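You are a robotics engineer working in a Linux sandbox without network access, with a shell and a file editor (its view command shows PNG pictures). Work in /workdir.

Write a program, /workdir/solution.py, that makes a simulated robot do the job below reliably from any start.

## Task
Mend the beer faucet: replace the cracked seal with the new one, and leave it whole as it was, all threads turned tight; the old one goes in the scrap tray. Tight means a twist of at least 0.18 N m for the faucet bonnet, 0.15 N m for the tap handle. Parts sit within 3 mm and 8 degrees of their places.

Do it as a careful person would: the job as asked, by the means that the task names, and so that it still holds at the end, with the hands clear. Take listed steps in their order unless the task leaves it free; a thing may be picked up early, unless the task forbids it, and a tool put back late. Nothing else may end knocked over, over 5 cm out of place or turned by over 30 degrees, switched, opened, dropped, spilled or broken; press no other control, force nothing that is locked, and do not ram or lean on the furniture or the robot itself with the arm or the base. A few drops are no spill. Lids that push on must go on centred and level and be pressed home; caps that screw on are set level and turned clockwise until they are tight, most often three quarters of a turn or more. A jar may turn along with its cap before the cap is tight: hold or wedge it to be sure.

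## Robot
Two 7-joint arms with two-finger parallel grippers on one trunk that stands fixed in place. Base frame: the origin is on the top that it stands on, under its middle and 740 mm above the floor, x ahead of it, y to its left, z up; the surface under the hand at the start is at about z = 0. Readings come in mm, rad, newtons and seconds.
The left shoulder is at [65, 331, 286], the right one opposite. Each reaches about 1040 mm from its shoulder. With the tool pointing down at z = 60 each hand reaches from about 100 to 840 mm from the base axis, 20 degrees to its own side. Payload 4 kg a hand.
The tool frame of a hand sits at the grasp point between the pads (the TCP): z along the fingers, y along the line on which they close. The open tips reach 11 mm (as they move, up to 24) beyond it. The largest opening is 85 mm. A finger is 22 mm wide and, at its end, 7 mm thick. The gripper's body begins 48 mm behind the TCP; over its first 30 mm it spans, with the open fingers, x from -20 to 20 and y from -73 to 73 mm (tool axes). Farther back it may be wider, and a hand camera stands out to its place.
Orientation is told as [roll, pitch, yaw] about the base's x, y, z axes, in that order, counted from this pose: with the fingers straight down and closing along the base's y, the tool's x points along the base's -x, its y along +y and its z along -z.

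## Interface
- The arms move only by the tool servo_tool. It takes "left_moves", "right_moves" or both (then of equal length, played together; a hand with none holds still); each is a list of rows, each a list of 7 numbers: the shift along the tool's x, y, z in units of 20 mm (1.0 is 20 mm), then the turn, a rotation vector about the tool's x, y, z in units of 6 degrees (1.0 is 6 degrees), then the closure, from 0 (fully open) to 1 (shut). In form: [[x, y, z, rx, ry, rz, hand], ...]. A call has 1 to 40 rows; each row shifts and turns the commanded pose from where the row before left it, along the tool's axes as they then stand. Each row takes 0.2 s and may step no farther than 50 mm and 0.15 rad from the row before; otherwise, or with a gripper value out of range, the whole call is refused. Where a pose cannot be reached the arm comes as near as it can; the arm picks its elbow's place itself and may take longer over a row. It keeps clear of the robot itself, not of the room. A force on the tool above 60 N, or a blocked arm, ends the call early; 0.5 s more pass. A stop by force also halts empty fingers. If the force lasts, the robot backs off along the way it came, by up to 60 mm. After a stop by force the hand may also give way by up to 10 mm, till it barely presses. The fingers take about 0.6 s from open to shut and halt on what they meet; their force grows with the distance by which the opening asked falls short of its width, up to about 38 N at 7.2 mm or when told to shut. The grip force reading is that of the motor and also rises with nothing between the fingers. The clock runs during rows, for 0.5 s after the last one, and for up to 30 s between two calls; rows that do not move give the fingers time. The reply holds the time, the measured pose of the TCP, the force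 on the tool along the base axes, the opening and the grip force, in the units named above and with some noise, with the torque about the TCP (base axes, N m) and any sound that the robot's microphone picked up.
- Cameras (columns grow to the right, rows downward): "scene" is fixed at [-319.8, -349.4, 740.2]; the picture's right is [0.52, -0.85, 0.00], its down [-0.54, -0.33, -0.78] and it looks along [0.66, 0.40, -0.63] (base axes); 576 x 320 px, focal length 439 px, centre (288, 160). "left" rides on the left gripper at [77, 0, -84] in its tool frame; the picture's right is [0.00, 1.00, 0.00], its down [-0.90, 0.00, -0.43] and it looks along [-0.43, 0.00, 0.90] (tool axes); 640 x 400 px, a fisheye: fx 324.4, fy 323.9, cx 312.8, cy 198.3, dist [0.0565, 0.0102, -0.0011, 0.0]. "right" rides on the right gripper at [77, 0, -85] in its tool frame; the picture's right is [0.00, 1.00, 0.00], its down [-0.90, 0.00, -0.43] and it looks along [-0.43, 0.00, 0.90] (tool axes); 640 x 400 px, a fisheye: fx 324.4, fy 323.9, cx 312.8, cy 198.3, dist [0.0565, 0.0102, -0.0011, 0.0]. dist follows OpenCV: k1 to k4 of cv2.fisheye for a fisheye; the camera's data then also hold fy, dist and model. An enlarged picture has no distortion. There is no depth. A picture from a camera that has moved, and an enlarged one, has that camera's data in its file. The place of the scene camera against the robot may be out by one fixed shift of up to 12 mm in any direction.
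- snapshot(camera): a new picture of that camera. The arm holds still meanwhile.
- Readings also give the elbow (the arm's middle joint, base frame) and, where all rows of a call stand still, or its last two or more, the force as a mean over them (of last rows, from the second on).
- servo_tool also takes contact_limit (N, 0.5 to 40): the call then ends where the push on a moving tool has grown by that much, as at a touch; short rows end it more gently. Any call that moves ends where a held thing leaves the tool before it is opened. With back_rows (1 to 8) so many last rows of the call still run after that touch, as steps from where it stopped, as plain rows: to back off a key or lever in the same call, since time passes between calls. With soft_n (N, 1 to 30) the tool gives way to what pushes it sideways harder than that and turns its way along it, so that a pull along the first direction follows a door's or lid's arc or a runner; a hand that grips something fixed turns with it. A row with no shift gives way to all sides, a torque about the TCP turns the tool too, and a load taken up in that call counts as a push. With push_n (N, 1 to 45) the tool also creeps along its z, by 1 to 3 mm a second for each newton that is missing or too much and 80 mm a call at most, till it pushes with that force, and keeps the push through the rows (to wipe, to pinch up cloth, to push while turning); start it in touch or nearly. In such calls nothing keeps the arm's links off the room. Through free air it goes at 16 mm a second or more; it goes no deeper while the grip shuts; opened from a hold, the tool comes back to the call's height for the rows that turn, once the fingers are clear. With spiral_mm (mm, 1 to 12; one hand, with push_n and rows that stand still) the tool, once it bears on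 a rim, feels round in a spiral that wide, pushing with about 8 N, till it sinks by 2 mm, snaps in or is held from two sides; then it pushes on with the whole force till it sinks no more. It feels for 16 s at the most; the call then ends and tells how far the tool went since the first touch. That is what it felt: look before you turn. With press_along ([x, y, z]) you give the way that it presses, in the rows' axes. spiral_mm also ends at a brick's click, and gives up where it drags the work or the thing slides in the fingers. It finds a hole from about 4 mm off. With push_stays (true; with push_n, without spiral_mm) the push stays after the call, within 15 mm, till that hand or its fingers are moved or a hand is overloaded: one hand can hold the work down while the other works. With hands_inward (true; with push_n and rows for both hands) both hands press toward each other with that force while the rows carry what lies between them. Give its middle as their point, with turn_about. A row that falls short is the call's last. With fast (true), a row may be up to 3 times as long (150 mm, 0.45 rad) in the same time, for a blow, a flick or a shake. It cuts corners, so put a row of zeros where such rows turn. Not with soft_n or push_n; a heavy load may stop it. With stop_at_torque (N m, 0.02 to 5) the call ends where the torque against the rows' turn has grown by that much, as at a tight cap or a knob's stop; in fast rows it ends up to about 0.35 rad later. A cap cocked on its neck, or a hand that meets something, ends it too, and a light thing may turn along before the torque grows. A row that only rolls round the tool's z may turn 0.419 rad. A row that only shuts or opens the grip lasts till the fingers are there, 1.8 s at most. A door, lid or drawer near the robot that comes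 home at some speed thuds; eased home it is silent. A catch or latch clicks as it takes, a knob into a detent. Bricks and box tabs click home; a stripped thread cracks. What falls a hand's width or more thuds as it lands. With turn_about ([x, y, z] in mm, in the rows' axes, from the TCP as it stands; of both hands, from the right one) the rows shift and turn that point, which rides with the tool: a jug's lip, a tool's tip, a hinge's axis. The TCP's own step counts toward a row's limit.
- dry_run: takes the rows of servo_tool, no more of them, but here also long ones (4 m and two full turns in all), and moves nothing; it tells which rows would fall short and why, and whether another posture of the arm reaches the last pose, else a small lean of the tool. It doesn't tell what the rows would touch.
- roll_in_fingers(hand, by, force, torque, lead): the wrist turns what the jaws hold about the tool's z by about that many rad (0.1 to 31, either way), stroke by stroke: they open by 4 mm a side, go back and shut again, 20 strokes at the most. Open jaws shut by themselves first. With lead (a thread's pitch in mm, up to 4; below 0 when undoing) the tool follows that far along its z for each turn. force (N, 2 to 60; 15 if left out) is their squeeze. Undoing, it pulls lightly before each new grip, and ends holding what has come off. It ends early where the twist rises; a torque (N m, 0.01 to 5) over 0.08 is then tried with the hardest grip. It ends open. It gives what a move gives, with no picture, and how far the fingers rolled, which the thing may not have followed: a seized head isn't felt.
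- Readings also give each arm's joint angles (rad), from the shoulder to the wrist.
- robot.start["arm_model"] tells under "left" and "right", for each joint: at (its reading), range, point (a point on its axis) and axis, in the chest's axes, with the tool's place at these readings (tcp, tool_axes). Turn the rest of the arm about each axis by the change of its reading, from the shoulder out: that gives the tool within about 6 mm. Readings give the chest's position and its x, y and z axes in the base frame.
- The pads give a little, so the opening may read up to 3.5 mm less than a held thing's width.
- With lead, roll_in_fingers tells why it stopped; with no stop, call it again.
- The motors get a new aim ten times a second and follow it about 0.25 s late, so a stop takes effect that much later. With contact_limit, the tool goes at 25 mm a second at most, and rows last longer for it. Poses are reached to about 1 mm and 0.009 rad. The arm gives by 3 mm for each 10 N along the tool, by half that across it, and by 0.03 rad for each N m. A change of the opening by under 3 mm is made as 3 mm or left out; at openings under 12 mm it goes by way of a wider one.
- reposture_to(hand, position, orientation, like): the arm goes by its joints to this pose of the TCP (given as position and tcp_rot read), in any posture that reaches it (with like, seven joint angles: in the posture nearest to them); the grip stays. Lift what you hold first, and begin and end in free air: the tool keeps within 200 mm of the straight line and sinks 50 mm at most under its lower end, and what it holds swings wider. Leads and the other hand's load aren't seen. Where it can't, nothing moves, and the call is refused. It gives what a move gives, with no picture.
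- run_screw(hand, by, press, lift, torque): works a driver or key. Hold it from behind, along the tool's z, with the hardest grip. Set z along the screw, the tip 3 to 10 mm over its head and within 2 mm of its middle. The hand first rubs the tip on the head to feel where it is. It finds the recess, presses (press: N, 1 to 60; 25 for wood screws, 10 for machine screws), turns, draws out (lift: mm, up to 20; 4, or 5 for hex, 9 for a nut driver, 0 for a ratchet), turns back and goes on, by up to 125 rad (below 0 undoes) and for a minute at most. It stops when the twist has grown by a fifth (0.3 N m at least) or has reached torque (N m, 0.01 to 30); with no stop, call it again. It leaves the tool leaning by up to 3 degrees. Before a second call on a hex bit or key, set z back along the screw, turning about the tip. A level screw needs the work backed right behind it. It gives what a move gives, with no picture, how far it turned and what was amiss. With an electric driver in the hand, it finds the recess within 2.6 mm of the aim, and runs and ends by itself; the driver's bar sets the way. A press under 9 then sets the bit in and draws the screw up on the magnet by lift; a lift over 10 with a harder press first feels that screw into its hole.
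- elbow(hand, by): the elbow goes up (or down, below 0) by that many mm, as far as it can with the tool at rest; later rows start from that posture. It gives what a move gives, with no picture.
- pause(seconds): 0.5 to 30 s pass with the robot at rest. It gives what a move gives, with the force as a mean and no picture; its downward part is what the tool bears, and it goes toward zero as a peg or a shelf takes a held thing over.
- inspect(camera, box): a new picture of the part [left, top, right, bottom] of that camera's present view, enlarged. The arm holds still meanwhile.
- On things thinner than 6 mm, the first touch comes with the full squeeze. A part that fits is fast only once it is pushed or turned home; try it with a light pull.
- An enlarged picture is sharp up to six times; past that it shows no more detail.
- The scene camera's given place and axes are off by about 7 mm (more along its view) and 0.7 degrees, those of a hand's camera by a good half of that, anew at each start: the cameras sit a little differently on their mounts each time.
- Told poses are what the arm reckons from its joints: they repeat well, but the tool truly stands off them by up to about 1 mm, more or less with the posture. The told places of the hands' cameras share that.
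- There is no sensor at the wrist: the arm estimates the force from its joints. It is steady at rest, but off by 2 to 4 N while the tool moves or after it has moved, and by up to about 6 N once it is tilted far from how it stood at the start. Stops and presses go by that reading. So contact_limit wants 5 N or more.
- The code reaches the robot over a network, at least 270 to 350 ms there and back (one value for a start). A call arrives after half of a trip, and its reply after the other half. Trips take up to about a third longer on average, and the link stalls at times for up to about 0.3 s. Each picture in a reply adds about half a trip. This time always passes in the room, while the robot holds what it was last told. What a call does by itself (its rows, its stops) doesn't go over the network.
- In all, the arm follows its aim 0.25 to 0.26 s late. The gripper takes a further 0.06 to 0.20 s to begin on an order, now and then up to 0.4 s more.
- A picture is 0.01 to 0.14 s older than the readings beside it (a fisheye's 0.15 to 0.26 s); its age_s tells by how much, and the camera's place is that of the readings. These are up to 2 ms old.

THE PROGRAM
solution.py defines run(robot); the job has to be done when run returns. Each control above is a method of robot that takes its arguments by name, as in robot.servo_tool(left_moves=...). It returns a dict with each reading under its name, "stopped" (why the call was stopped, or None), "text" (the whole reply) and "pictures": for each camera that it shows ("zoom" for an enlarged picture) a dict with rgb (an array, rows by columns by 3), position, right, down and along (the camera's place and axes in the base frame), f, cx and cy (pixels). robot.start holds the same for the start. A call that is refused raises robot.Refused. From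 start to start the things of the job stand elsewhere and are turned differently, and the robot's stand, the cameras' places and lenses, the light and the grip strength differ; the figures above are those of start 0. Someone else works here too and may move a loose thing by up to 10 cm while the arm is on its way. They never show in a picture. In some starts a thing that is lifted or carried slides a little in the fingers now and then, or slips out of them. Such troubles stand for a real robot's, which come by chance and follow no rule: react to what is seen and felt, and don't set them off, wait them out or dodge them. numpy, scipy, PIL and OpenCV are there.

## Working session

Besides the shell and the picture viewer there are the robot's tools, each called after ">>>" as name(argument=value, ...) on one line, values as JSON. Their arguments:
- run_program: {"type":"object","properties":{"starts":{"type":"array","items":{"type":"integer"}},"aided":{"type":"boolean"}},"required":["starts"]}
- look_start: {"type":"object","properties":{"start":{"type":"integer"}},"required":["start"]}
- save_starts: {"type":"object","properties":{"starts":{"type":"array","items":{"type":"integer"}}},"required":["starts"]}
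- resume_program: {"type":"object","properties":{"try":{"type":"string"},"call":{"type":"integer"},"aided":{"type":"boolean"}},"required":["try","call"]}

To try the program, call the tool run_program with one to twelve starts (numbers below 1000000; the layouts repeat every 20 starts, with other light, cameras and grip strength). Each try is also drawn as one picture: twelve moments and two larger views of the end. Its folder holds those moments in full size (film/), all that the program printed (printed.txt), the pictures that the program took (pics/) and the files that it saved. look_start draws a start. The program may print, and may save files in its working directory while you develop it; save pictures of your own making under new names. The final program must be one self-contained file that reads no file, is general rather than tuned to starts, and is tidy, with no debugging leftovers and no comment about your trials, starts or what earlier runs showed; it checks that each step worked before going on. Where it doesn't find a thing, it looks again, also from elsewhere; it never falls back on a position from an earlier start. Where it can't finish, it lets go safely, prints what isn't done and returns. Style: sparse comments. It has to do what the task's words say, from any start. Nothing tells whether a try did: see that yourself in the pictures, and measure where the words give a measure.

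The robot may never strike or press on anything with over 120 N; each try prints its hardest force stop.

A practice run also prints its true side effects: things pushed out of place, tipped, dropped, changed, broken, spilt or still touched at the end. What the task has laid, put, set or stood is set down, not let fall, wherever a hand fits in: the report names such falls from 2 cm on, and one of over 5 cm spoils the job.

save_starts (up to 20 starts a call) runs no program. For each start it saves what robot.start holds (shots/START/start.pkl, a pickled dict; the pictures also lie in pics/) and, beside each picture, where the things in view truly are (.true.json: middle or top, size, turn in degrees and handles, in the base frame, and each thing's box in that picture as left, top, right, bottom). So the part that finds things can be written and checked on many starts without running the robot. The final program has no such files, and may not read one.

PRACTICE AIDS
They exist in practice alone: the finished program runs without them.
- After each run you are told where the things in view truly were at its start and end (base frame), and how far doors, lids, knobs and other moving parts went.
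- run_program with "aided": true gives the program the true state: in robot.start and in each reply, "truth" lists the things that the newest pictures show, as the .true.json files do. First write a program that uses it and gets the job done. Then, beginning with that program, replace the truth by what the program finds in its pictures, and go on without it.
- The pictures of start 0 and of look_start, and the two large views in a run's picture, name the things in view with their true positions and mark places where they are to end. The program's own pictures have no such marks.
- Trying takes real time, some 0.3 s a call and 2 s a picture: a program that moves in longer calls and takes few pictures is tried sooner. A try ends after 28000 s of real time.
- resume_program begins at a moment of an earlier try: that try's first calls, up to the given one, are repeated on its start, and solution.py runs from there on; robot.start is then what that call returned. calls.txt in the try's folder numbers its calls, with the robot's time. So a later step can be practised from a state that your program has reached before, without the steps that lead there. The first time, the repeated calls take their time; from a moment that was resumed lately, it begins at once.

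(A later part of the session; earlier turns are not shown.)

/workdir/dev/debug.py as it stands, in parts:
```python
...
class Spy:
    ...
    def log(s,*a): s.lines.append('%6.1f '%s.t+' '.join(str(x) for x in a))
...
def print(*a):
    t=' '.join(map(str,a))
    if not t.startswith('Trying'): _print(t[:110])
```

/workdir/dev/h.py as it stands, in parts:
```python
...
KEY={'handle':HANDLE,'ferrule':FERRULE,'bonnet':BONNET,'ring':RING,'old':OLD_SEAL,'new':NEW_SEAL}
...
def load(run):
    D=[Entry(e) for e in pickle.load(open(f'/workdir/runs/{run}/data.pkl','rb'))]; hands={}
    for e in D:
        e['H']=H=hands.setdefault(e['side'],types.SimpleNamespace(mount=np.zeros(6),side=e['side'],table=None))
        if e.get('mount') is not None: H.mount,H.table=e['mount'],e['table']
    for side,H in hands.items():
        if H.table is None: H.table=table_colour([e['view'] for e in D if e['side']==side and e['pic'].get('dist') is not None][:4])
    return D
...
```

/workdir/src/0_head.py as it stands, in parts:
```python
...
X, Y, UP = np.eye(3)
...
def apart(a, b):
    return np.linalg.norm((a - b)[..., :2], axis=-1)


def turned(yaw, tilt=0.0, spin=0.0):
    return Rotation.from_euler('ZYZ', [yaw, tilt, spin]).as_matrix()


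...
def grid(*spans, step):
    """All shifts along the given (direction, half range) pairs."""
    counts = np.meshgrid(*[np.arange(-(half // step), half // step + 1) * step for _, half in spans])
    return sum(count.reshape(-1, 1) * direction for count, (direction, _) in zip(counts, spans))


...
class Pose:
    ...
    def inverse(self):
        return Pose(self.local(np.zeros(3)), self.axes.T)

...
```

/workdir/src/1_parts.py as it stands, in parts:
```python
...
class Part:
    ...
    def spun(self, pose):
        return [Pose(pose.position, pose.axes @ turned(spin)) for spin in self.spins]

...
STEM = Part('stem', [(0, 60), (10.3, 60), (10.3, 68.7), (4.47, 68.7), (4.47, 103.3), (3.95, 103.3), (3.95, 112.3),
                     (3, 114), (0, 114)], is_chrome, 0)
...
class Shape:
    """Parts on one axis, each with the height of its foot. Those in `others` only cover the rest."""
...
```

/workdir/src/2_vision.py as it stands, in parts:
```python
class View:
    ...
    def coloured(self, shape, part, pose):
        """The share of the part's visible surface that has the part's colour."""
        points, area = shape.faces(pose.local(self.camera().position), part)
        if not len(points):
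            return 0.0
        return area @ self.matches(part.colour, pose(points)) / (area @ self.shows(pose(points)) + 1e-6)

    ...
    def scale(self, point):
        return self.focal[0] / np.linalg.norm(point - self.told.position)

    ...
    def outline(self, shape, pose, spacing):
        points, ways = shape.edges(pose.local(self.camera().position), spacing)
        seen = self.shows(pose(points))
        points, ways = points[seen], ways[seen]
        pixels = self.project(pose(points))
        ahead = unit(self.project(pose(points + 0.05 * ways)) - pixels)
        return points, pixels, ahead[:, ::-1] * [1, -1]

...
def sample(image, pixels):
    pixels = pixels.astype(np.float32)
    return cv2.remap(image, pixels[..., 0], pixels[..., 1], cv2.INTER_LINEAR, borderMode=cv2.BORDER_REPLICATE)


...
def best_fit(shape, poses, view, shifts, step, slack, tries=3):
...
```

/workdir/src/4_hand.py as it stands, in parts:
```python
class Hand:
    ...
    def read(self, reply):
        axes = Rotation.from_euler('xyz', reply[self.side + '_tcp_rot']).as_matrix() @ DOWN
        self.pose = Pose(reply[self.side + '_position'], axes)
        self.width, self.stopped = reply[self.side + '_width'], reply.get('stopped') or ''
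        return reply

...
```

```bash
cd /workdir && cat dev/debug.py dev/exp_drop.py dev/h.py dev/show.py; cat /tmp/cfg.py; cat /tmp/t9.py /tmp/t10.py /tmp/t11.py; ls runs | tail -30
```

```text
# ---- development wrapper (never in the final program)
import pickle, sys, time, traceback
TN={'handle':'tap handle','ferrule':'brass ferrule','bonnet':'faucet bonnet','friction ring':'friction ring','cracked seal':'cracked seal','new seal':'new seal'}
class Spy:
    def __init__(s,robot):
        s.robot,s.start,s.Refused=robot,robot.start,robot.Refused; s.truth={}; s.t=0; s.data=[]; s.lines=[]; s.n={}; s.note(robot.start); s.job=None
    def note(s,r):
        for t in r.get('truth') or []: s.truth[t['name']]=t
        s.t=r.get('time_s',s.t)
    def log(s,*a): s.lines.append('%6.1f '%s.t+' '.join(str(x) for x in a))
    def __getattr__(s,name):
        def call(**k):
            s.n[name]=s.n.get(name,0)+1
            try: r=getattr(s.robot,name)(**k)
            except s.Refused as e: s.log('REFUSED',name,str(e)[:200]); raise
            s.note(r)
            if name=='dry_run':
                if 'every row is in reach' not in r['text']: s.log('  dry',r['text'][:150].replace('\n',' '))
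                return r
            x=[l[:110] for l in r['text'].split('\n') if l.startswith('heard')]
            if r.get('stopped') and "row's line" not in r['stopped']: x.append(r['stopped'][:130])
            if x: s.log('  !',name,where(2),x)
            if 'spiral_mm' in k: s.log('  spiral',[l[:160] for l in r['text'].split('\n') if not l.startswith(('left','right','chest','time_s','stops so'))])
            if name in ('snapshot','inspect'):
                pic=r['pictures']['zoom' if name=='inspect' else k['camera']]; H=[h for h in s.job.hands if h.side==k['camera']][0]
                s.data.append(dict(tag=where(3),side=H.side,pic={a:(v if a!='rgb' else cv2.imencode('.png',v)[1]) for a,v in pic.items()},p=H.pose.position.copy(),R=H.pose.axes.copy(),w=H.width,truth=dict(s.truth),t=s.t,mount=H.mount.copy(),table=H.table,grip=s.job.held and (s.job.grip.position,s.job.grip.axes)))
            return r
        return call
def where(k):
    f=sys._getframe(k); names=[]; part=''
    while f and len(names)<3:
        if f.f_code.co_name not in ('wrapped','call','play','look','persist','run','_run','<lambda>'): names.append(f.f_code.co_name)
        if not part and isinstance(f.f_locals.get('part'),Part): part=f.f_locals['part'].name
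        f=f.f_back
    return ' '.join(names[:2]+[part])
def brief(v):
    if isinstance(v,Part): return v.name
    if isinstance(v,Pose): return 'P(%s z%s)'%(v.position.round(1),v.axes[:,2].round(2))
    if isinstance(v,(tuple,list)): return '('+', '.join(brief(x) for x in v[:5])+')'
    if isinstance(v,np.ndarray): return str(v.round(1)) if v.size<7 else 'arr'
    if isinstance(v,(float,np.floating)): return '%.2f'%v
    return str(v) if v is None or isinstance(v,(int,bool,str,np.bool_)) else '.'
def spy_on(owner,name,spy,args=True):
    inner=owner[name] if isinstance(owner,dict) else getattr(owner,name)
    def wrapped(*a,**k):
        try: r=inner(*a,**k)
        except (Setback,Trouble) as e:
            if not getattr(e,'told',0): spy.log('SETBACK',name,e); e.told=1
            raise
        x=''
        job=spy.job; parts=[p for p in a if isinstance(p,Part)] or ([job.held] if job.held else [])
        if name in ('measure_grip','hold','take_off') and job.held: x='grip '+brief(job.grip)+' w%.1f at %s'%(job.hand.width,brief(job.held.centre(job.hand.pose*job.grip)))
        if name=='examine' and r: x='c'+brief(parts[0].centre(r))
        if name in ('put_on','descend','release'): x='tcp '+brief(job.hand.pose.position)
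        if name=='calibrate': x=str(job.hand.mount.round(3))+job.hand.side
        if parts and name in ('examine','on_stem','measure_grip','hold') and TN[parts[0].name] in spy.truth: t=spy.truth[TN[parts[0].name]]; x+=' true %s t%s'%(t['centre'],t['tilt'])
        spy.log(name,parts[0].name if parts else '','->',brief(r if name!='best_fit' else r[1]) if r is not None else '',x,'#%d'%(len(spy.data)-1))
        return r
    if isinstance(owner,dict): owner[name]=wrapped
    else: setattr(owner,name,wrapped)
_run=run
def run(robot):
    np.set_printoptions(suppress=True,linewidth=200)
    spy=Spy(robot); init=Job.__init__
    def born(job,r): spy.job=job; init(job,r)
    Job.__init__=born
    for n in 'survey effort measure choose examine find on_stem measure_grip looks_like hold pick descend release set_down park take_off put_on screw_on remove scrap install find_tray check_scrap'.split(): spy_on(Job,n,spy)
    spy_on(Hand,'feels_tight',spy); spy_on(Bench,'fit',spy); spy_on(globals(),'calibrate',spy); spy_on(globals(),'best_fit',spy)
    try: globals().get('EXPERIMENT',_run)(spy)
    except Exception: spy.log(traceback.format_exc()); print(traceback.format_exc()[-600:])
    finally:
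        spy.log(spy.n,'cpu %.0f'%time.process_time()); open('log.txt','w').write('\n'.join(spy.lines)+'\n'); pickle.dump(spy.data,open('data.pkl','wb'))
_print=print
def print(*a):
    t=' '.join(map(str,a))
    if not t.startswith('Trying'): _print(t[:110])

def EXPERIMENT(spy):
    rng=np.random.default_rng(int(abs(sum(spy.start['left_position']))*10)+SEED)
    moments=[(p,ph) for p in DROP for ph in (0,1) if not (p is OLD_SEAL and ph) and not (p is NEW_SEAL and not ph)]
    todo=[moments[i] for i in rng.choice(len(moments),NDROP,replace=False)]
    go=Job.go; state={'phase':0}; inst=Job.install
    def install(job,part): state['phase']=1; return inst(job,part)
    def dropping(job,point,yaw,lean=0.0):
        key=(job.held,state['phase']); here,y0,l0=job.hand.stance
        if key in todo and apart(point,here)>50:
            todo.remove(key); f=rng.uniform(0.05,0.95); H=job.hand
            way=job.way_to(here+(point-here)*f,y0+(yaw-y0)*f,l0+(lean-l0)*f); way=way[:2] if len(way)>1 else [(at(here,job.cruise()),y0,l0)]
            rows=H.rows(way,40); H.set_jaws(H.width+6); rows+=H.rows([(H.aim.position,*H.stance[1:])],40); H.play(rows); H.jaws(0)
            spy.log('=== DROP',job.held.name,H.pose.position.round()); job.check_grip()
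        return go(job,point,yaw,lean)
    Job.go=dropping; Job.install=install
    _run(spy)
import pickle,glob,sys,time,types,os
for _f in sorted(glob.glob('/workdir/src/*.py')): exec(compile(open(_f).read(),_f,'exec'))
np.set_printoptions(suppress=True,linewidth=200,precision=2)
Z=UP
NAMES={'handle':'tap handle','ferrule':'brass ferrule','bonnet':'faucet bonnet','ring':'friction ring','old':'cracked seal','new':'new seal'}
KEY={'handle':HANDLE,'ferrule':FERRULE,'bonnet':BONNET,'ring':RING,'old':OLD_SEAL,'new':NEW_SEAL}
class Entry(dict):
    def __missing__(e,k):
        H=e['H']; H.pose,H.width=Pose(e['p'],e['R']),e['w']
        e['view']=View({**e['pic'],'rgb':cv2.imdecode(e['pic']['rgb'],1)},H); return e['view']
def load(run):
    D=[Entry(e) for e in pickle.load(open(f'/workdir/runs/{run}/data.pkl','rb'))]; hands={}
    for e in D:
        e['H']=H=hands.setdefault(e['side'],types.SimpleNamespace(mount=np.zeros(6),side=e['side'],table=None))
        if e.get('mount') is not None: H.mount,H.table=e['mount'],e['table']
    for side,H in hands.items():
        if H.table is None: H.table=table_colour([e['view'] for e in D if e['side']==side and e['pic'].get('dist') is not None][:4])
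    return D
def tagged(D,t): return [e for e in D if e['tag'].startswith(t)]
def draw(view,items,text=''):
    im=view.rgb[:,:,::-1].copy()
    for shape,pose in items:
        _,px,_=view.outline(shape,pose,1.2)
        for u,v in px: cv2.circle(im,(int(u*16),int(v*16)),16,(0,0,255),-1,cv2.LINE_AA,4)
    cv2.putText(im,text,(3,16),0,0.6,(0,255,255),2); return im
def mont(ims,cols,out='/tmp/v/a.png',sc=1):
    ims=[cv2.resize(i,None,fx=sc,fy=sc,interpolation=cv2.INTER_AREA) for i in ims]
    w=max(i.shape[1] for i in ims); h=max(i.shape[0] for i in ims); W=np.zeros(((len(ims)+cols-1)//cols*h,cols*w,3),np.uint8)
    for k,i in enumerate(ims): W[k//cols*h:k//cols*h+i.shape[0],k%cols*w:k%cols*w+i.shape[1]]=i
    cv2.imwrite(out,W)
RUNS=sorted(f.split('/')[-2] for f in glob.glob('/workdir/runs/01[234]_start*/data.pkl'))
def true_pose(e,k):
    t=e['truth'][NAMES[k]]; return Pose(np.array(t['centre'])-[0,0,KEY[k].height/2],turned(np.radians(t['yaw'])))
def calibrated(run):
    D=load(run); p,a,m,s=pickle.load(open('/tmp/cal.pkl','rb'))[run]; tagged(D,'faucet')[0]['H'].mount=m
    return D,Pose(p,a)
import sys,pickle,cv2,numpy as np
# show.py out cols scale run:idx,idx run:tag ...
out=sys.argv[1]; cols=int(sys.argv[2]); sc=float(sys.argv[3]); ims=[]
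for a in sys.argv[4:]:
    r,sel=a.split(':'); d=pickle.load(open(f'runs/{r}/data.pkl','rb'))
    for s in sel.split(','):
        idx=[int(s)] if s.lstrip('-').isdigit() else [i for i,e in enumerate(d) if e['tag'].startswith(s.replace('_',' '))]
        for i in idx:
            im=cv2.imdecode(d[i]['pic']['rgb'],1)[:,:,::-1].copy(); im=cv2.resize(im,None,fx=sc,fy=sc,interpolation=cv2.INTER_AREA)
            cv2.putText(im,f"{r} {i} {d[i]['tag']}",(3,12),0,0.42,(0,255,255),1); ims.append(im)
w=max(i.shape[1] for i in ims); h=max(i.shape[0] for i in ims); rows=(len(ims)+cols-1)//cols
W=np.zeros((rows*h,cols*w,3),np.uint8)
for k,i in enumerate(ims): W[k//cols*h:k//cols*h+i.shape[0],k%cols*w:k%cols*w+i.shape[1]]=i
cv2.imwrite(out,W); print(W.shape)
SEED,NDROP,DROP=0,3,[HANDLE,BONNET,FERRULE,RING,OLD_SEAL,NEW_SEAL]
exec(open('/workdir/dev/h.py').read())
import re
TN={'handle':'tap handle','ferrule':'brass ferrule','bonnet':'faucet bonnet','friction ring':'friction ring','cracked seal':'cracked seal','new seal':'new seal'}
P={p.name:p for p in KEY.values()}; OUT=[]
for run in sorted(glob.glob('runs/017_*'))+['runs/016_start16','runs/016_start14']:
    run=run[5:]; D=load(run); L=open(f'runs/{run}/log.txt').read()
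    ax=np.array(re.search(r'calibrate  -> \(\[(.*?)\]',L).group(1).split(),float)
    W=[e for e in D if e['tag'].startswith('look_round measure')][:6]; W=[e['view'] for e in W]
    B=Bench(W,faucet_pose(ax,W),tray_in(W),[np.array([60,330,0]),np.array([60,-330,0])]); s=likely_places(NEW_SEAL,W,B.tall>-15); B.mark(s[0],22,False); n=0
    for i,e in enumerate(D):
        if not e['tag'].startswith('examine') or e['pic'].get('dist') is not None: continue
        part=P[e['tag'].split(' ',2)[2]]; v=e['view']; c=v.camera(); t=e['truth'][TN[part.name]]; T=np.array(t['centre'])
        mid=c.position+c.axes[:,2]*(part.height/2-c.position[2])/c.axes[2,2]
        pos=apart(mid,T)<15 and T[2]<40
        if pos and t['tilt']<5 and 'find' not in e['tag'] and i%3: continue
        for k,poses in enumerate(resting(part,mid,B.floor(mid))):
            shape,step=Shape({part:0}),max(1.0,1.5/v.scale(mid),(8+part.height/3)/16)
            pose,share=best_fit(shape,poses,v,grid((X,8+part.height/3),(Y,8+part.height/3),step=step),step,np.diag([2,2,3,.15,.15,.2]))
            tl=np.degrees(np.arccos(pose.axes[2,2])); tt=t['tilt']
            if part.reversible: tl,tt=min(tl,180-tl),min(tt,180-tt)
            good=np.linalg.norm(part.centre(pose)-T)<6 and abs(tl-tt)<15
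            OUT.append(dict(run=run,i=i,part=part.name,k=k,p=pose.position,a=pose.axes,share=share,good=good,near=np.linalg.norm(part.centre(pose)-T)<15,tilt=t['tilt']))
        del e['view']
pickle.dump(OUT,open('/tmp/fits.pkl','wb')); print(len(OUT),sum(o['good'] for o in OUT))
exec(open('/workdir/dev/h.py').read())
P={p.name:p for p in KEY.values()}; OUT=pickle.load(open('/tmp/fits.pkl','rb')); cur=None; R=[]
def support(v,shape,pose,lo):
    pts,px,n=v.outline(shape,pose,0.8); allp,_=shape.edges(pose.local(v.camera().position),0.8)
    if len(pts)<10: return 0,0,0
    sc=v.scale(pose.position); reach=max(0.3*sc,1.0); st=np.linspace(-reach,reach,5)
    q=px[:,None]+st[:,None]*n[:,None]; t=n[:,None,::-1]*[1,-1]; nn=n[:,None]
    f=lambda q:sum(sample(v.tone,q+k*t) for k in (-1.5,0,1.5))/3
    ac=np.linalg.norm(f(q+1.5*nn)-f(q-1.5*nn),axis=2); al=np.linalg.norm(sample(v.tone,q+1.5*t)-sample(v.tone,q-1.5*t),axis=2)
    s=np.clip((ac-1.5*al)/lo-0.5,0,1).max(1)
    ang=np.arctan2(*(px-px.mean(0)).T); sec=[s[np.abs(wrap(ang-a))<0.8].mean() if (np.abs(wrap(ang-a))<0.8).sum()>3 else 0 for a in np.arange(12)*np.pi/6]
    return s.mean(),min(sec),len(pts)/len(allp)
for o in OUT:
    if o['run']!=cur: D=load(o['run']); cur=o['run']
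    v=D[o['i']]['view']; part=P[o['part']]; shape=Shape({part:0}); pose=Pose(o['p'],o['a'])
    o['m']=np.array([o['share'],*support(v,shape,pose,0.03),v.coloured(shape,part,pose)])
    if o['k']==len(list(resting(part,np.zeros(3),0)))-1: del D[o['i']]['view']
pickle.dump(OUT,open('/tmp/fits2.pkl','wb'))
print('share support sector visible colour')
for name in P:
    G=np.array([o['m'] for o in OUT if o['part']==name and o['good']])
    print(name,len(G),'good min',G.min(0),'med',np.median(G,0))
print('worst good'); 
for o in sorted([o for o in OUT if o['good']],key=lambda o:o['m'][1])[:8]: print(' ',o['run'],o['i'],o['part'],o['k'],o['tilt'],o['m'])
print('best bad')
for o in sorted([o for o in OUT if not o['good'] and o['m'][4]>0.2],key=lambda o:-o['m'][1])[:22]: print(' ',o['run'],o['i'],o['part'],o['k'],o['near'],o['tilt'],o['m'])
exec(open('/workdir/dev/h.py').read())
P={p.name:p for p in KEY.values()}; OUT=pickle.load(open('/tmp/fits2.pkl','rb'))
G=sorted([o for o in OUT if o['good']],key=lambda o:o['m'][1])[:14]
B=sorted([o for o in OUT if not o['good'] and o['m'][4]>0.2],key=lambda o:-o['m'][1])[:14]
ims=[]; C={}
for o in G+B:
    D=C.setdefault(o['run'],None) or load(o['run']); C[o['run']]=D
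    im=cv2.resize(draw(D[o['i']]['view'],[(Shape({P[o['part']]:0}),Pose(o['p'],o['a']))]),(256,256),interpolation=cv2.INTER_AREA)
    cv2.putText(im,f"{'G' if o['good'] else 'B'} {o['run'][9:]} #{o['i']} {o['part'][:8]} t{o['tilt']}",(3,14),0,0.45,(0,255,255),1); cv2.putText(im,str(o['m']),(3,250),0,0.45,(0,255,255),1); ims.append(im)
mont(ims,7)
012_start16
012_start3
012_start5
013_start1
013_start3
014_start10
014_start11
014_start12
014_start13
014_start15
014_start17
014_start2
014_start4
014_start6
014_start7
014_start8
014_start9
015_start0
016_start0
016_start12
016_start14
016_start16
016_start2
016_start5
017_start17
017_start18
017_start19
017_start2
017_start3
017_start8
```

```bash
cd /workdir && python3 - <<'E'
s=open('/tmp/t9.py').read()
s=s.replace("mid=c.position+c.axes[:,2]*(part.height/2-c.position[2])/c.axes[2,2]","ray=c.axes@np.r_[(v.size/2-v.centre)/v.focal,1]; mid=c.position+ray*(part.height/2-c.position[2])/ray[2]")
open('/tmp/t9.py','w').write(s)
E
time python3 /tmp/t9.py && time python3 /tmp/t10.py && python3 /tmp/t11.py
```

```text
462 64
share support sector visible colour
handle 4 good min [0.91 0.95 0.85 1.   0.57] med [0.94 0.99 0.94 1.   0.65]
ferrule 7 good min [0.91 0.93 0.79 1.   0.5 ] med [0.95 0.97 0.94 1.   0.95]
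bonnet 24 good min [0.47 0.64 0.13 1.   0.25] med [0.79 0.84 0.72 1.   0.55]
friction ring 9 good min [0.98 0.99 0.98 1.   0.73] med [1.   0.99 0.98 1.   0.95]
cracked seal 6 good min [0.92 0.88 0.6  1.   0.88] med [0.96 0.95 0.89 1.   0.94]
new seal 14 good min [0.99 0.97 0.93 1.   1.  ] med [0.99 0.99 0.97 1.   1.  ]
worst good
  017_start19 81 bonnet 1 90 [0.5  0.64 0.53 1.   0.97]
  017_start19 80 bonnet 1 90 [0.47 0.65 0.54 1.   0.77]
  017_start19 79 bonnet 1 90 [0.65 0.68 0.13 1.   0.7 ]
  017_start19 103 bonnet 1 90 [0.77 0.78 0.68 1.   0.26]
  017_start19 93 bonnet 1 90 [0.76 0.79 0.65 1.   0.25]
  017_start19 99 bonnet 1 90 [0.78 0.8  0.7  1.   0.25]
  017_start18 30 bonnet 0 0 [0.83 0.82 0.68 1.   0.6 ]
  017_start19 91 bonnet 1 90 [0.85 0.82 0.66 1.   0.48]
best bad
  017_start2 72 friction ring 1 False 0 [0.76 0.88 0.57 1.   0.5 ]
  017_start8 74 friction ring 1 False 0 [0.53 0.86 0.69 1.   0.98]
  017_start2 75 friction ring 1 False 0 [0.8  0.85 0.49 1.   0.58]
  017_start2 26 ferrule 1 False 180 [0.8  0.84 0.53 1.   1.  ]
  017_start3 57 bonnet 1 False 0 [0.61 0.8  0.23 1.   1.  ]
  017_start8 18 handle 0 False 0 [0.49 0.79 0.   0.27 0.55]
  017_start8 61 friction ring 1 False 0 [0.45 0.79 0.59 1.   0.99]
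  017_start17 54 bonnet 1 False 90 [0.57 0.78 0.   0.79 0.38]
  017_start3 72 bonnet 1 False 0 [0.76 0.77 0.3  1.   0.54]
  017_start8 52 friction ring 1 False 0 [0.54 0.77 0.45 1.   1.  ]
  017_start17 58 bonnet 1 False 90 [0.6  0.77 0.   0.79 0.37]
  017_start17 56 bonnet 1 False 90 [0.6  0.77 0.   0.79 0.37]
  017_start8 62 friction ring 1 False 0 [0.74 0.76 0.12 1.   1.  ]
  017_start8 33 friction ring 1 False 0 [0.74 0.75 0.04 1.   1.  ]
  017_start3 71 bonnet 1 False 0 [0.65 0.75 0.28 1.   1.  ]
  017_start3 50 bonnet 1 False 0 [0.53 0.75 0.32 0.91 0.63]
  017_start3 63 bonnet 1 False 0 [0.7  0.74 0.17 1.   1.  ]
  017_start19 43 cracked seal 1 False 0 [0.76 0.74 0.07 1.   1.  ]
  017_start3 67 bonnet 1 False 0 [0.68 0.74 0.15 1.   1.  ]
  017_start3 58 bonnet 1 False 0 [0.67 0.74 0.1  1.   1.  ]
  017_start18 54 friction ring 1 False 180 [0.6  0.72 0.   1.   1.  ]
  017_start8 77 friction ring 1 False 0 [0.71 0.72 0.   1.   1.  ]
real	1m4.603s
user	1m3.232s
sys	0m0.794s

real	0m6.450s
user	0m6.439s
sys	0m0.175s
```

View /tmp/v/a.png

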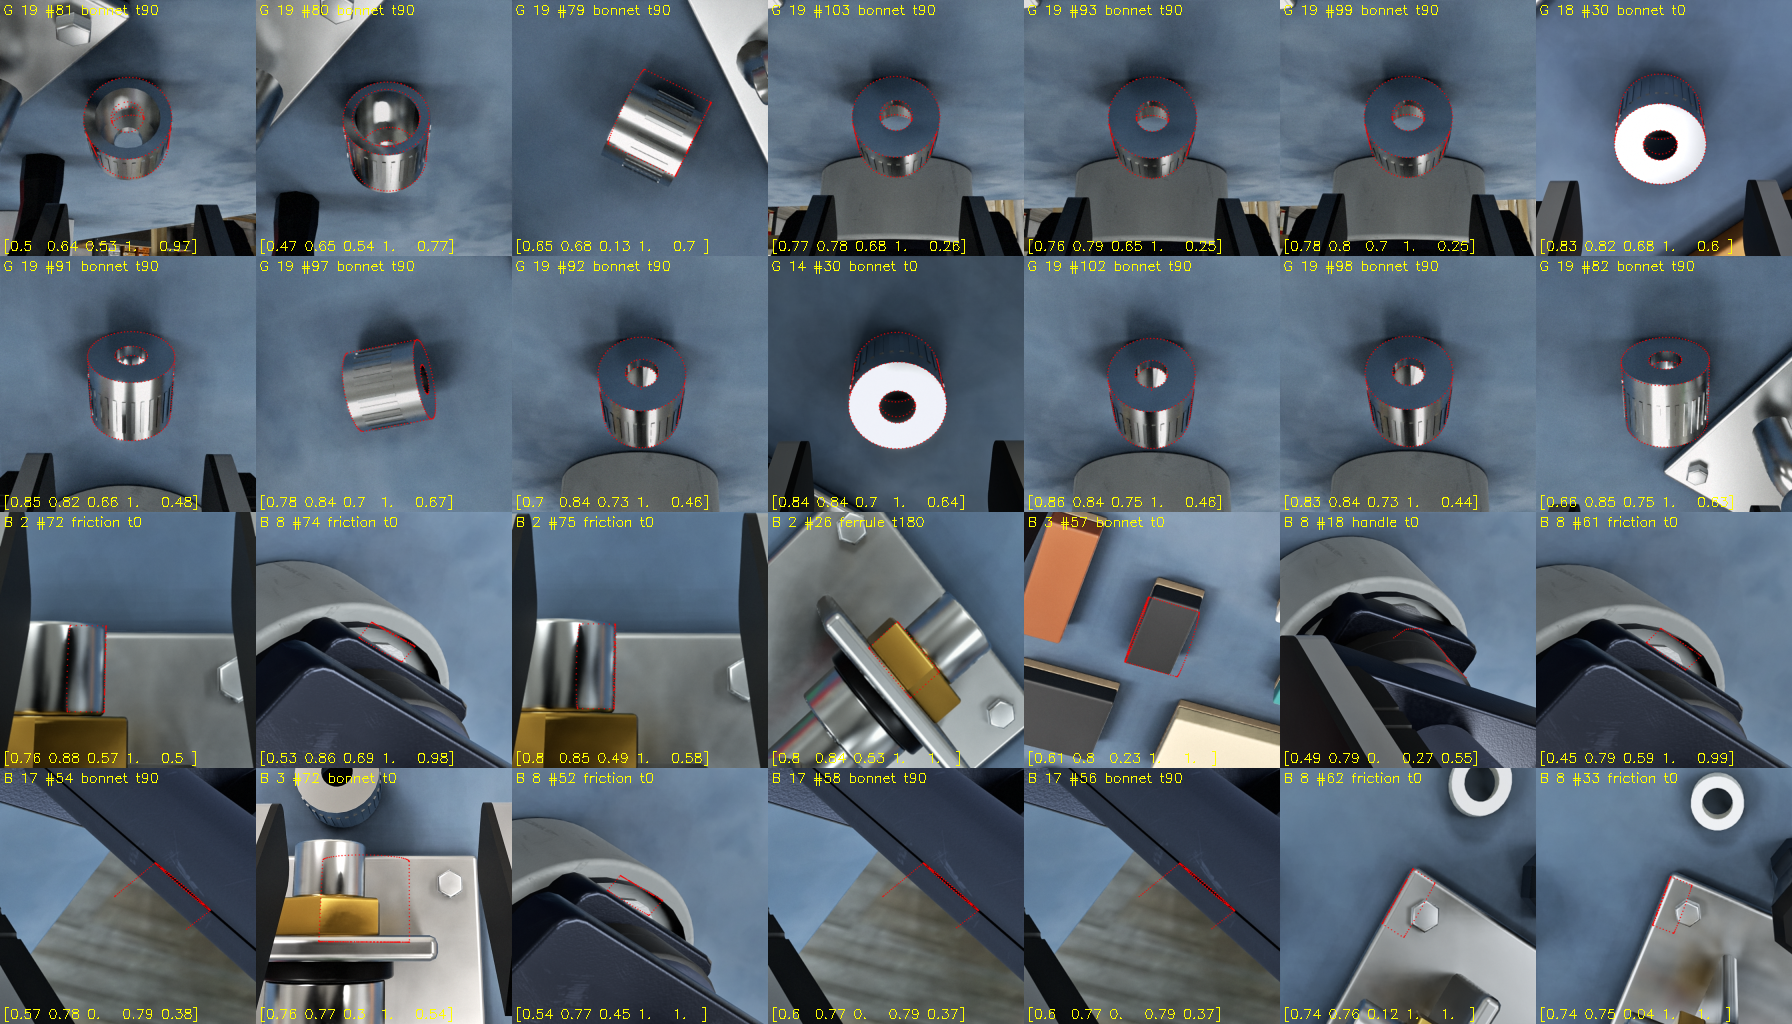

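```bash
cd /workdir && cp -r src /tmp/src_ctx4 && ls runs/014_start8 && cat runs/014_start8/printed.txt | tail -5; cat > /tmp/t12.py <<'E'
exec(open('/workdir/dev/h.py').read())
import re
TN={'handle':'tap handle','ferrule':'brass ferrule','bonnet':'faucet bonnet','friction ring':'friction ring','cracked seal':'cracked seal','new seal':'new seal'}
P={p.name:p for p in KEY.values()}
def support(v,shape,pose,lo=0.03):
    pts,px,n=v.outline(shape,pose,0.8)
    if len(pts)<10: return 0
    sc=v.scale(pose.position); reach=max(0.3*sc,1.0); st=np.linspace(-reach,reach,5)
    q=px[:,None]+st[:,None]*n[:,None]; t=n[:,None,::-1]*[1,-1]; nn=n[:,None]
    f=lambda q:sum(sample(v.tone,q+k*t) for k in (-1.5,0,1.5))/3
    ac=np.linalg.norm(f(q+1.5*nn)-f(q-1.5*nn),axis=2); al=np.linalg.norm(sample(v.tone,q+1.5*t)-sample(v.tone,q-1.5*t),axis=2)
    return np.clip((ac-1.5*al)/lo-0.5,0,1).max(1).mean()
R={}; G={}
for run in sorted(glob.glob('runs/01[67]_*')):
    run=run[5:]; D=load(run); L=open(f'runs/{run}/log.txt').read()
    axis=np.array(re.search(r'calibrate  -> \(\[(.*?)\]',L).group(1).split(),float)
    for i,e in enumerate(D):
        if e['tag'].startswith('on_stem'):
            view=e['view']; on={n:(apart(np.array(e['truth'][TN[n]]['centre']),axis)<4 and e['truth'][TN[n]]['centre'][2]>60) for n in P}
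            top=max([n for n in P if on[n]] or ['none'],key=lambda n:P[n].seat+P[n].height if n in P else 0)
            nxt={'none':['new seal','cracked seal'],'new seal':['friction ring'],'cracked seal':['friction ring'],'friction ring':['bonnet'],'bonnet':['ferrule'],'ferrule':['handle'],'handle':[]}[top]
            for n in ([top] if top in P else [])+nxt:
                part=P[n]; shape=Shape({part: part.seat}, {STEM: 0}); rises = np.arange(-2, STEM.height - part.seat, 0.7)[:, None] * UP
                pose, share = best_fit(shape, part.spun(Pose(axis)), view, rises, 1, np.diag([0.3, 0.3, 2, 0.01, 0.01, 0.15]))
                R.setdefault((n,n==top),[]).append((share,support(view,shape,pose),view.coloured(shape,part,pose),pose.position[2]))
            del e['view']
        if e['tag'].startswith('measure_grip') and e['grip']:
            view=e['view']; part=P[e['tag'].split(' ',2)[2]]; tool=view.tool
            expected, pads = tool * Pose(*e['grip']), tool * Pose(15 * UP)
            poses = [pose for tilt in (0, -0.2, 0.2, -0.4, 0.4) for pose in part.spun(pads * Pose(np.zeros(3), turned(0, tilt)) * pads.inverse() * expected)]
            slack = np.diag([2, 0.7, 2, 0.02, 0.1, 0.15]) @ np.kron(np.eye(2), tool.axes.T); x, _, z = tool.axes.T
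            pose, share = best_fit(Shape({part: 0}), poses, view, grid((x, 9), (z, 9), step=1), 1, slack)
            G.setdefault(part.name,[]).append((share,support(view,Shape({part:0}),pose))); del e['view']
for k in sorted(R): a=np.array(R[k]); print(k,len(a),'min',a.min(0),'med',np.median(a,0),'max',a.max(0))
for k in G: a=np.array(G[k]); print('grip',k,len(a),'min',a.min(0),'med',np.median(a,0))
E
time python3 /tmp/t12.py
```

```text
calls.txt
data.pkl
film
film.png
pics
printed.txt
solution.py
 264.8 lost     ferrule tcp [153.9 -24.4 259.8] w 85.1 part [294.0, 70.0, 6.0] 129.0 0 inhand [ -53.7 -160.2  253.8] 
 264.8 lost     bonnet  tcp [153.9 -24.4 259.8] w 85.1 part [273.0, -111.0, 13.0] -79.0 0 inhand [115.2 -91.8 246.8] 
 264.8 lost     ring    tcp [153.9 -24.4 259.8] w 85.1 part [114.0, -120.0, 4.0] -104.0 0 inhand [ 81.5  63.9 255.8] 
 264.8 lost     old     tcp [153.9 -24.4 259.8] w 85.1 part [237.0, 152.0, 9.0] -73.0 0 inhand [-147.9 -127.   250.8] 
 264.8 lost     new     tcp [153.9 -24.4 259.8] w 85.1 part [120.0, -56.0, 5.0] 52.0 0 inhand [ 21.4  41.1 254.8] Traceback (most recent call last):
  File "/tmp/t12.py", line 19, in <module>
    view=e['view']; on={n:(apart(np.array(e['truth'][TN[n]]['centre']),axis)<4 and e['truth'][TN[n]]['centre'][2]>60) for n in P}
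                                          ~~~~~~~~~~^^^^^^^
KeyError: 'friction ring'

real	0m0.684s
user	0m0.623s
sys	0m0.110s
```

```bash
cd /workdir && sed -i "s/on={n:(apart/on={n:(TN[n] in e['truth'] and apart/" /tmp/t12.py && time python3 /tmp/t12.py
```

```text
('bonnet', False) 25 min [ 0.14  0.15  0.47 -3.32] med [0.21 0.19 0.69 7.47] max [ 0.27  0.28  1.   23.46]
('bonnet', True) 22 min [0.73 0.85 0.92 0.25] med [0.84 0.91 0.99 5.17] max [0.9  0.94 1.   7.68]
('cracked seal', False) 6 min [ 0.23  0.15  0.   -1.5 ] med [0.28 0.31 0.   0.1 ] max [ 0.32  0.53  0.   43.59]
('cracked seal', True) 14 min [0.31 0.42 0.88 0.1 ] med [0.92 0.94 0.92 0.84] max [0.97 0.97 0.98 2.38]
('ferrule', False) 22 min [ 0.07  0.09  0.   -2.32] med [0.11 0.12 0.   2.73] max [ 0.15  0.18  0.05 15.45]
('ferrule', True) 18 min [ 0.83  0.9   0.97 -0.73] med [0.94 0.94 0.98 4.13] max [0.99 0.99 1.   6.58]
('friction ring', False) 25 min [ 0.19  0.23  0.06 -2.51] med [0.38 0.44 0.16 0.32] max [0.46 0.5  0.23 2.84]
('friction ring', True) 25 min [0.17 0.33 0.82 0.41] med [0.95 0.95 0.97 1.59] max [0.98 0.99 0.99 3.28]
('handle', False) 18 min [ 0.11  0.1   0.   -1.9 ] med [0.13 0.18 0.   5.33] max [0.27 0.25 0.09 7.36]
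('handle', True) 18 min [ 0.91  0.91  0.49 -0.4 ] med [ 0.96  0.98  0.59 -0.19] max [0.98 0.99 0.96 2.08]
('new seal', False) 6 min [ 0.23  0.15  0.   -1.5 ] med [0.28 0.31 0.   0.1 ] max [ 0.32  0.53  0.   43.59]
('new seal', True) 11 min [0.89 0.9  0.97 0.35] med [0.97 0.97 0.98 0.58] max [0.98 0.99 0.99 3.14]
grip handle 16 min [0.52 0.77] med [0.91 0.9 ]
grip ferrule 18 min [0.9 0.9] med [0.96 0.96]
grip bonnet 16 min [0.88 0.91] med [0.93 0.95]
grip friction ring 17 min [0.85 0.87] med [0.9 0.9]
grip cracked seal 10 min [0.85 0.84] med [0.92 0.91]
grip new seal 14 min [0.88 0.88] med [0.95 0.93]
real	0m27.055s
user	0m26.451s
sys	0m0.312s
```

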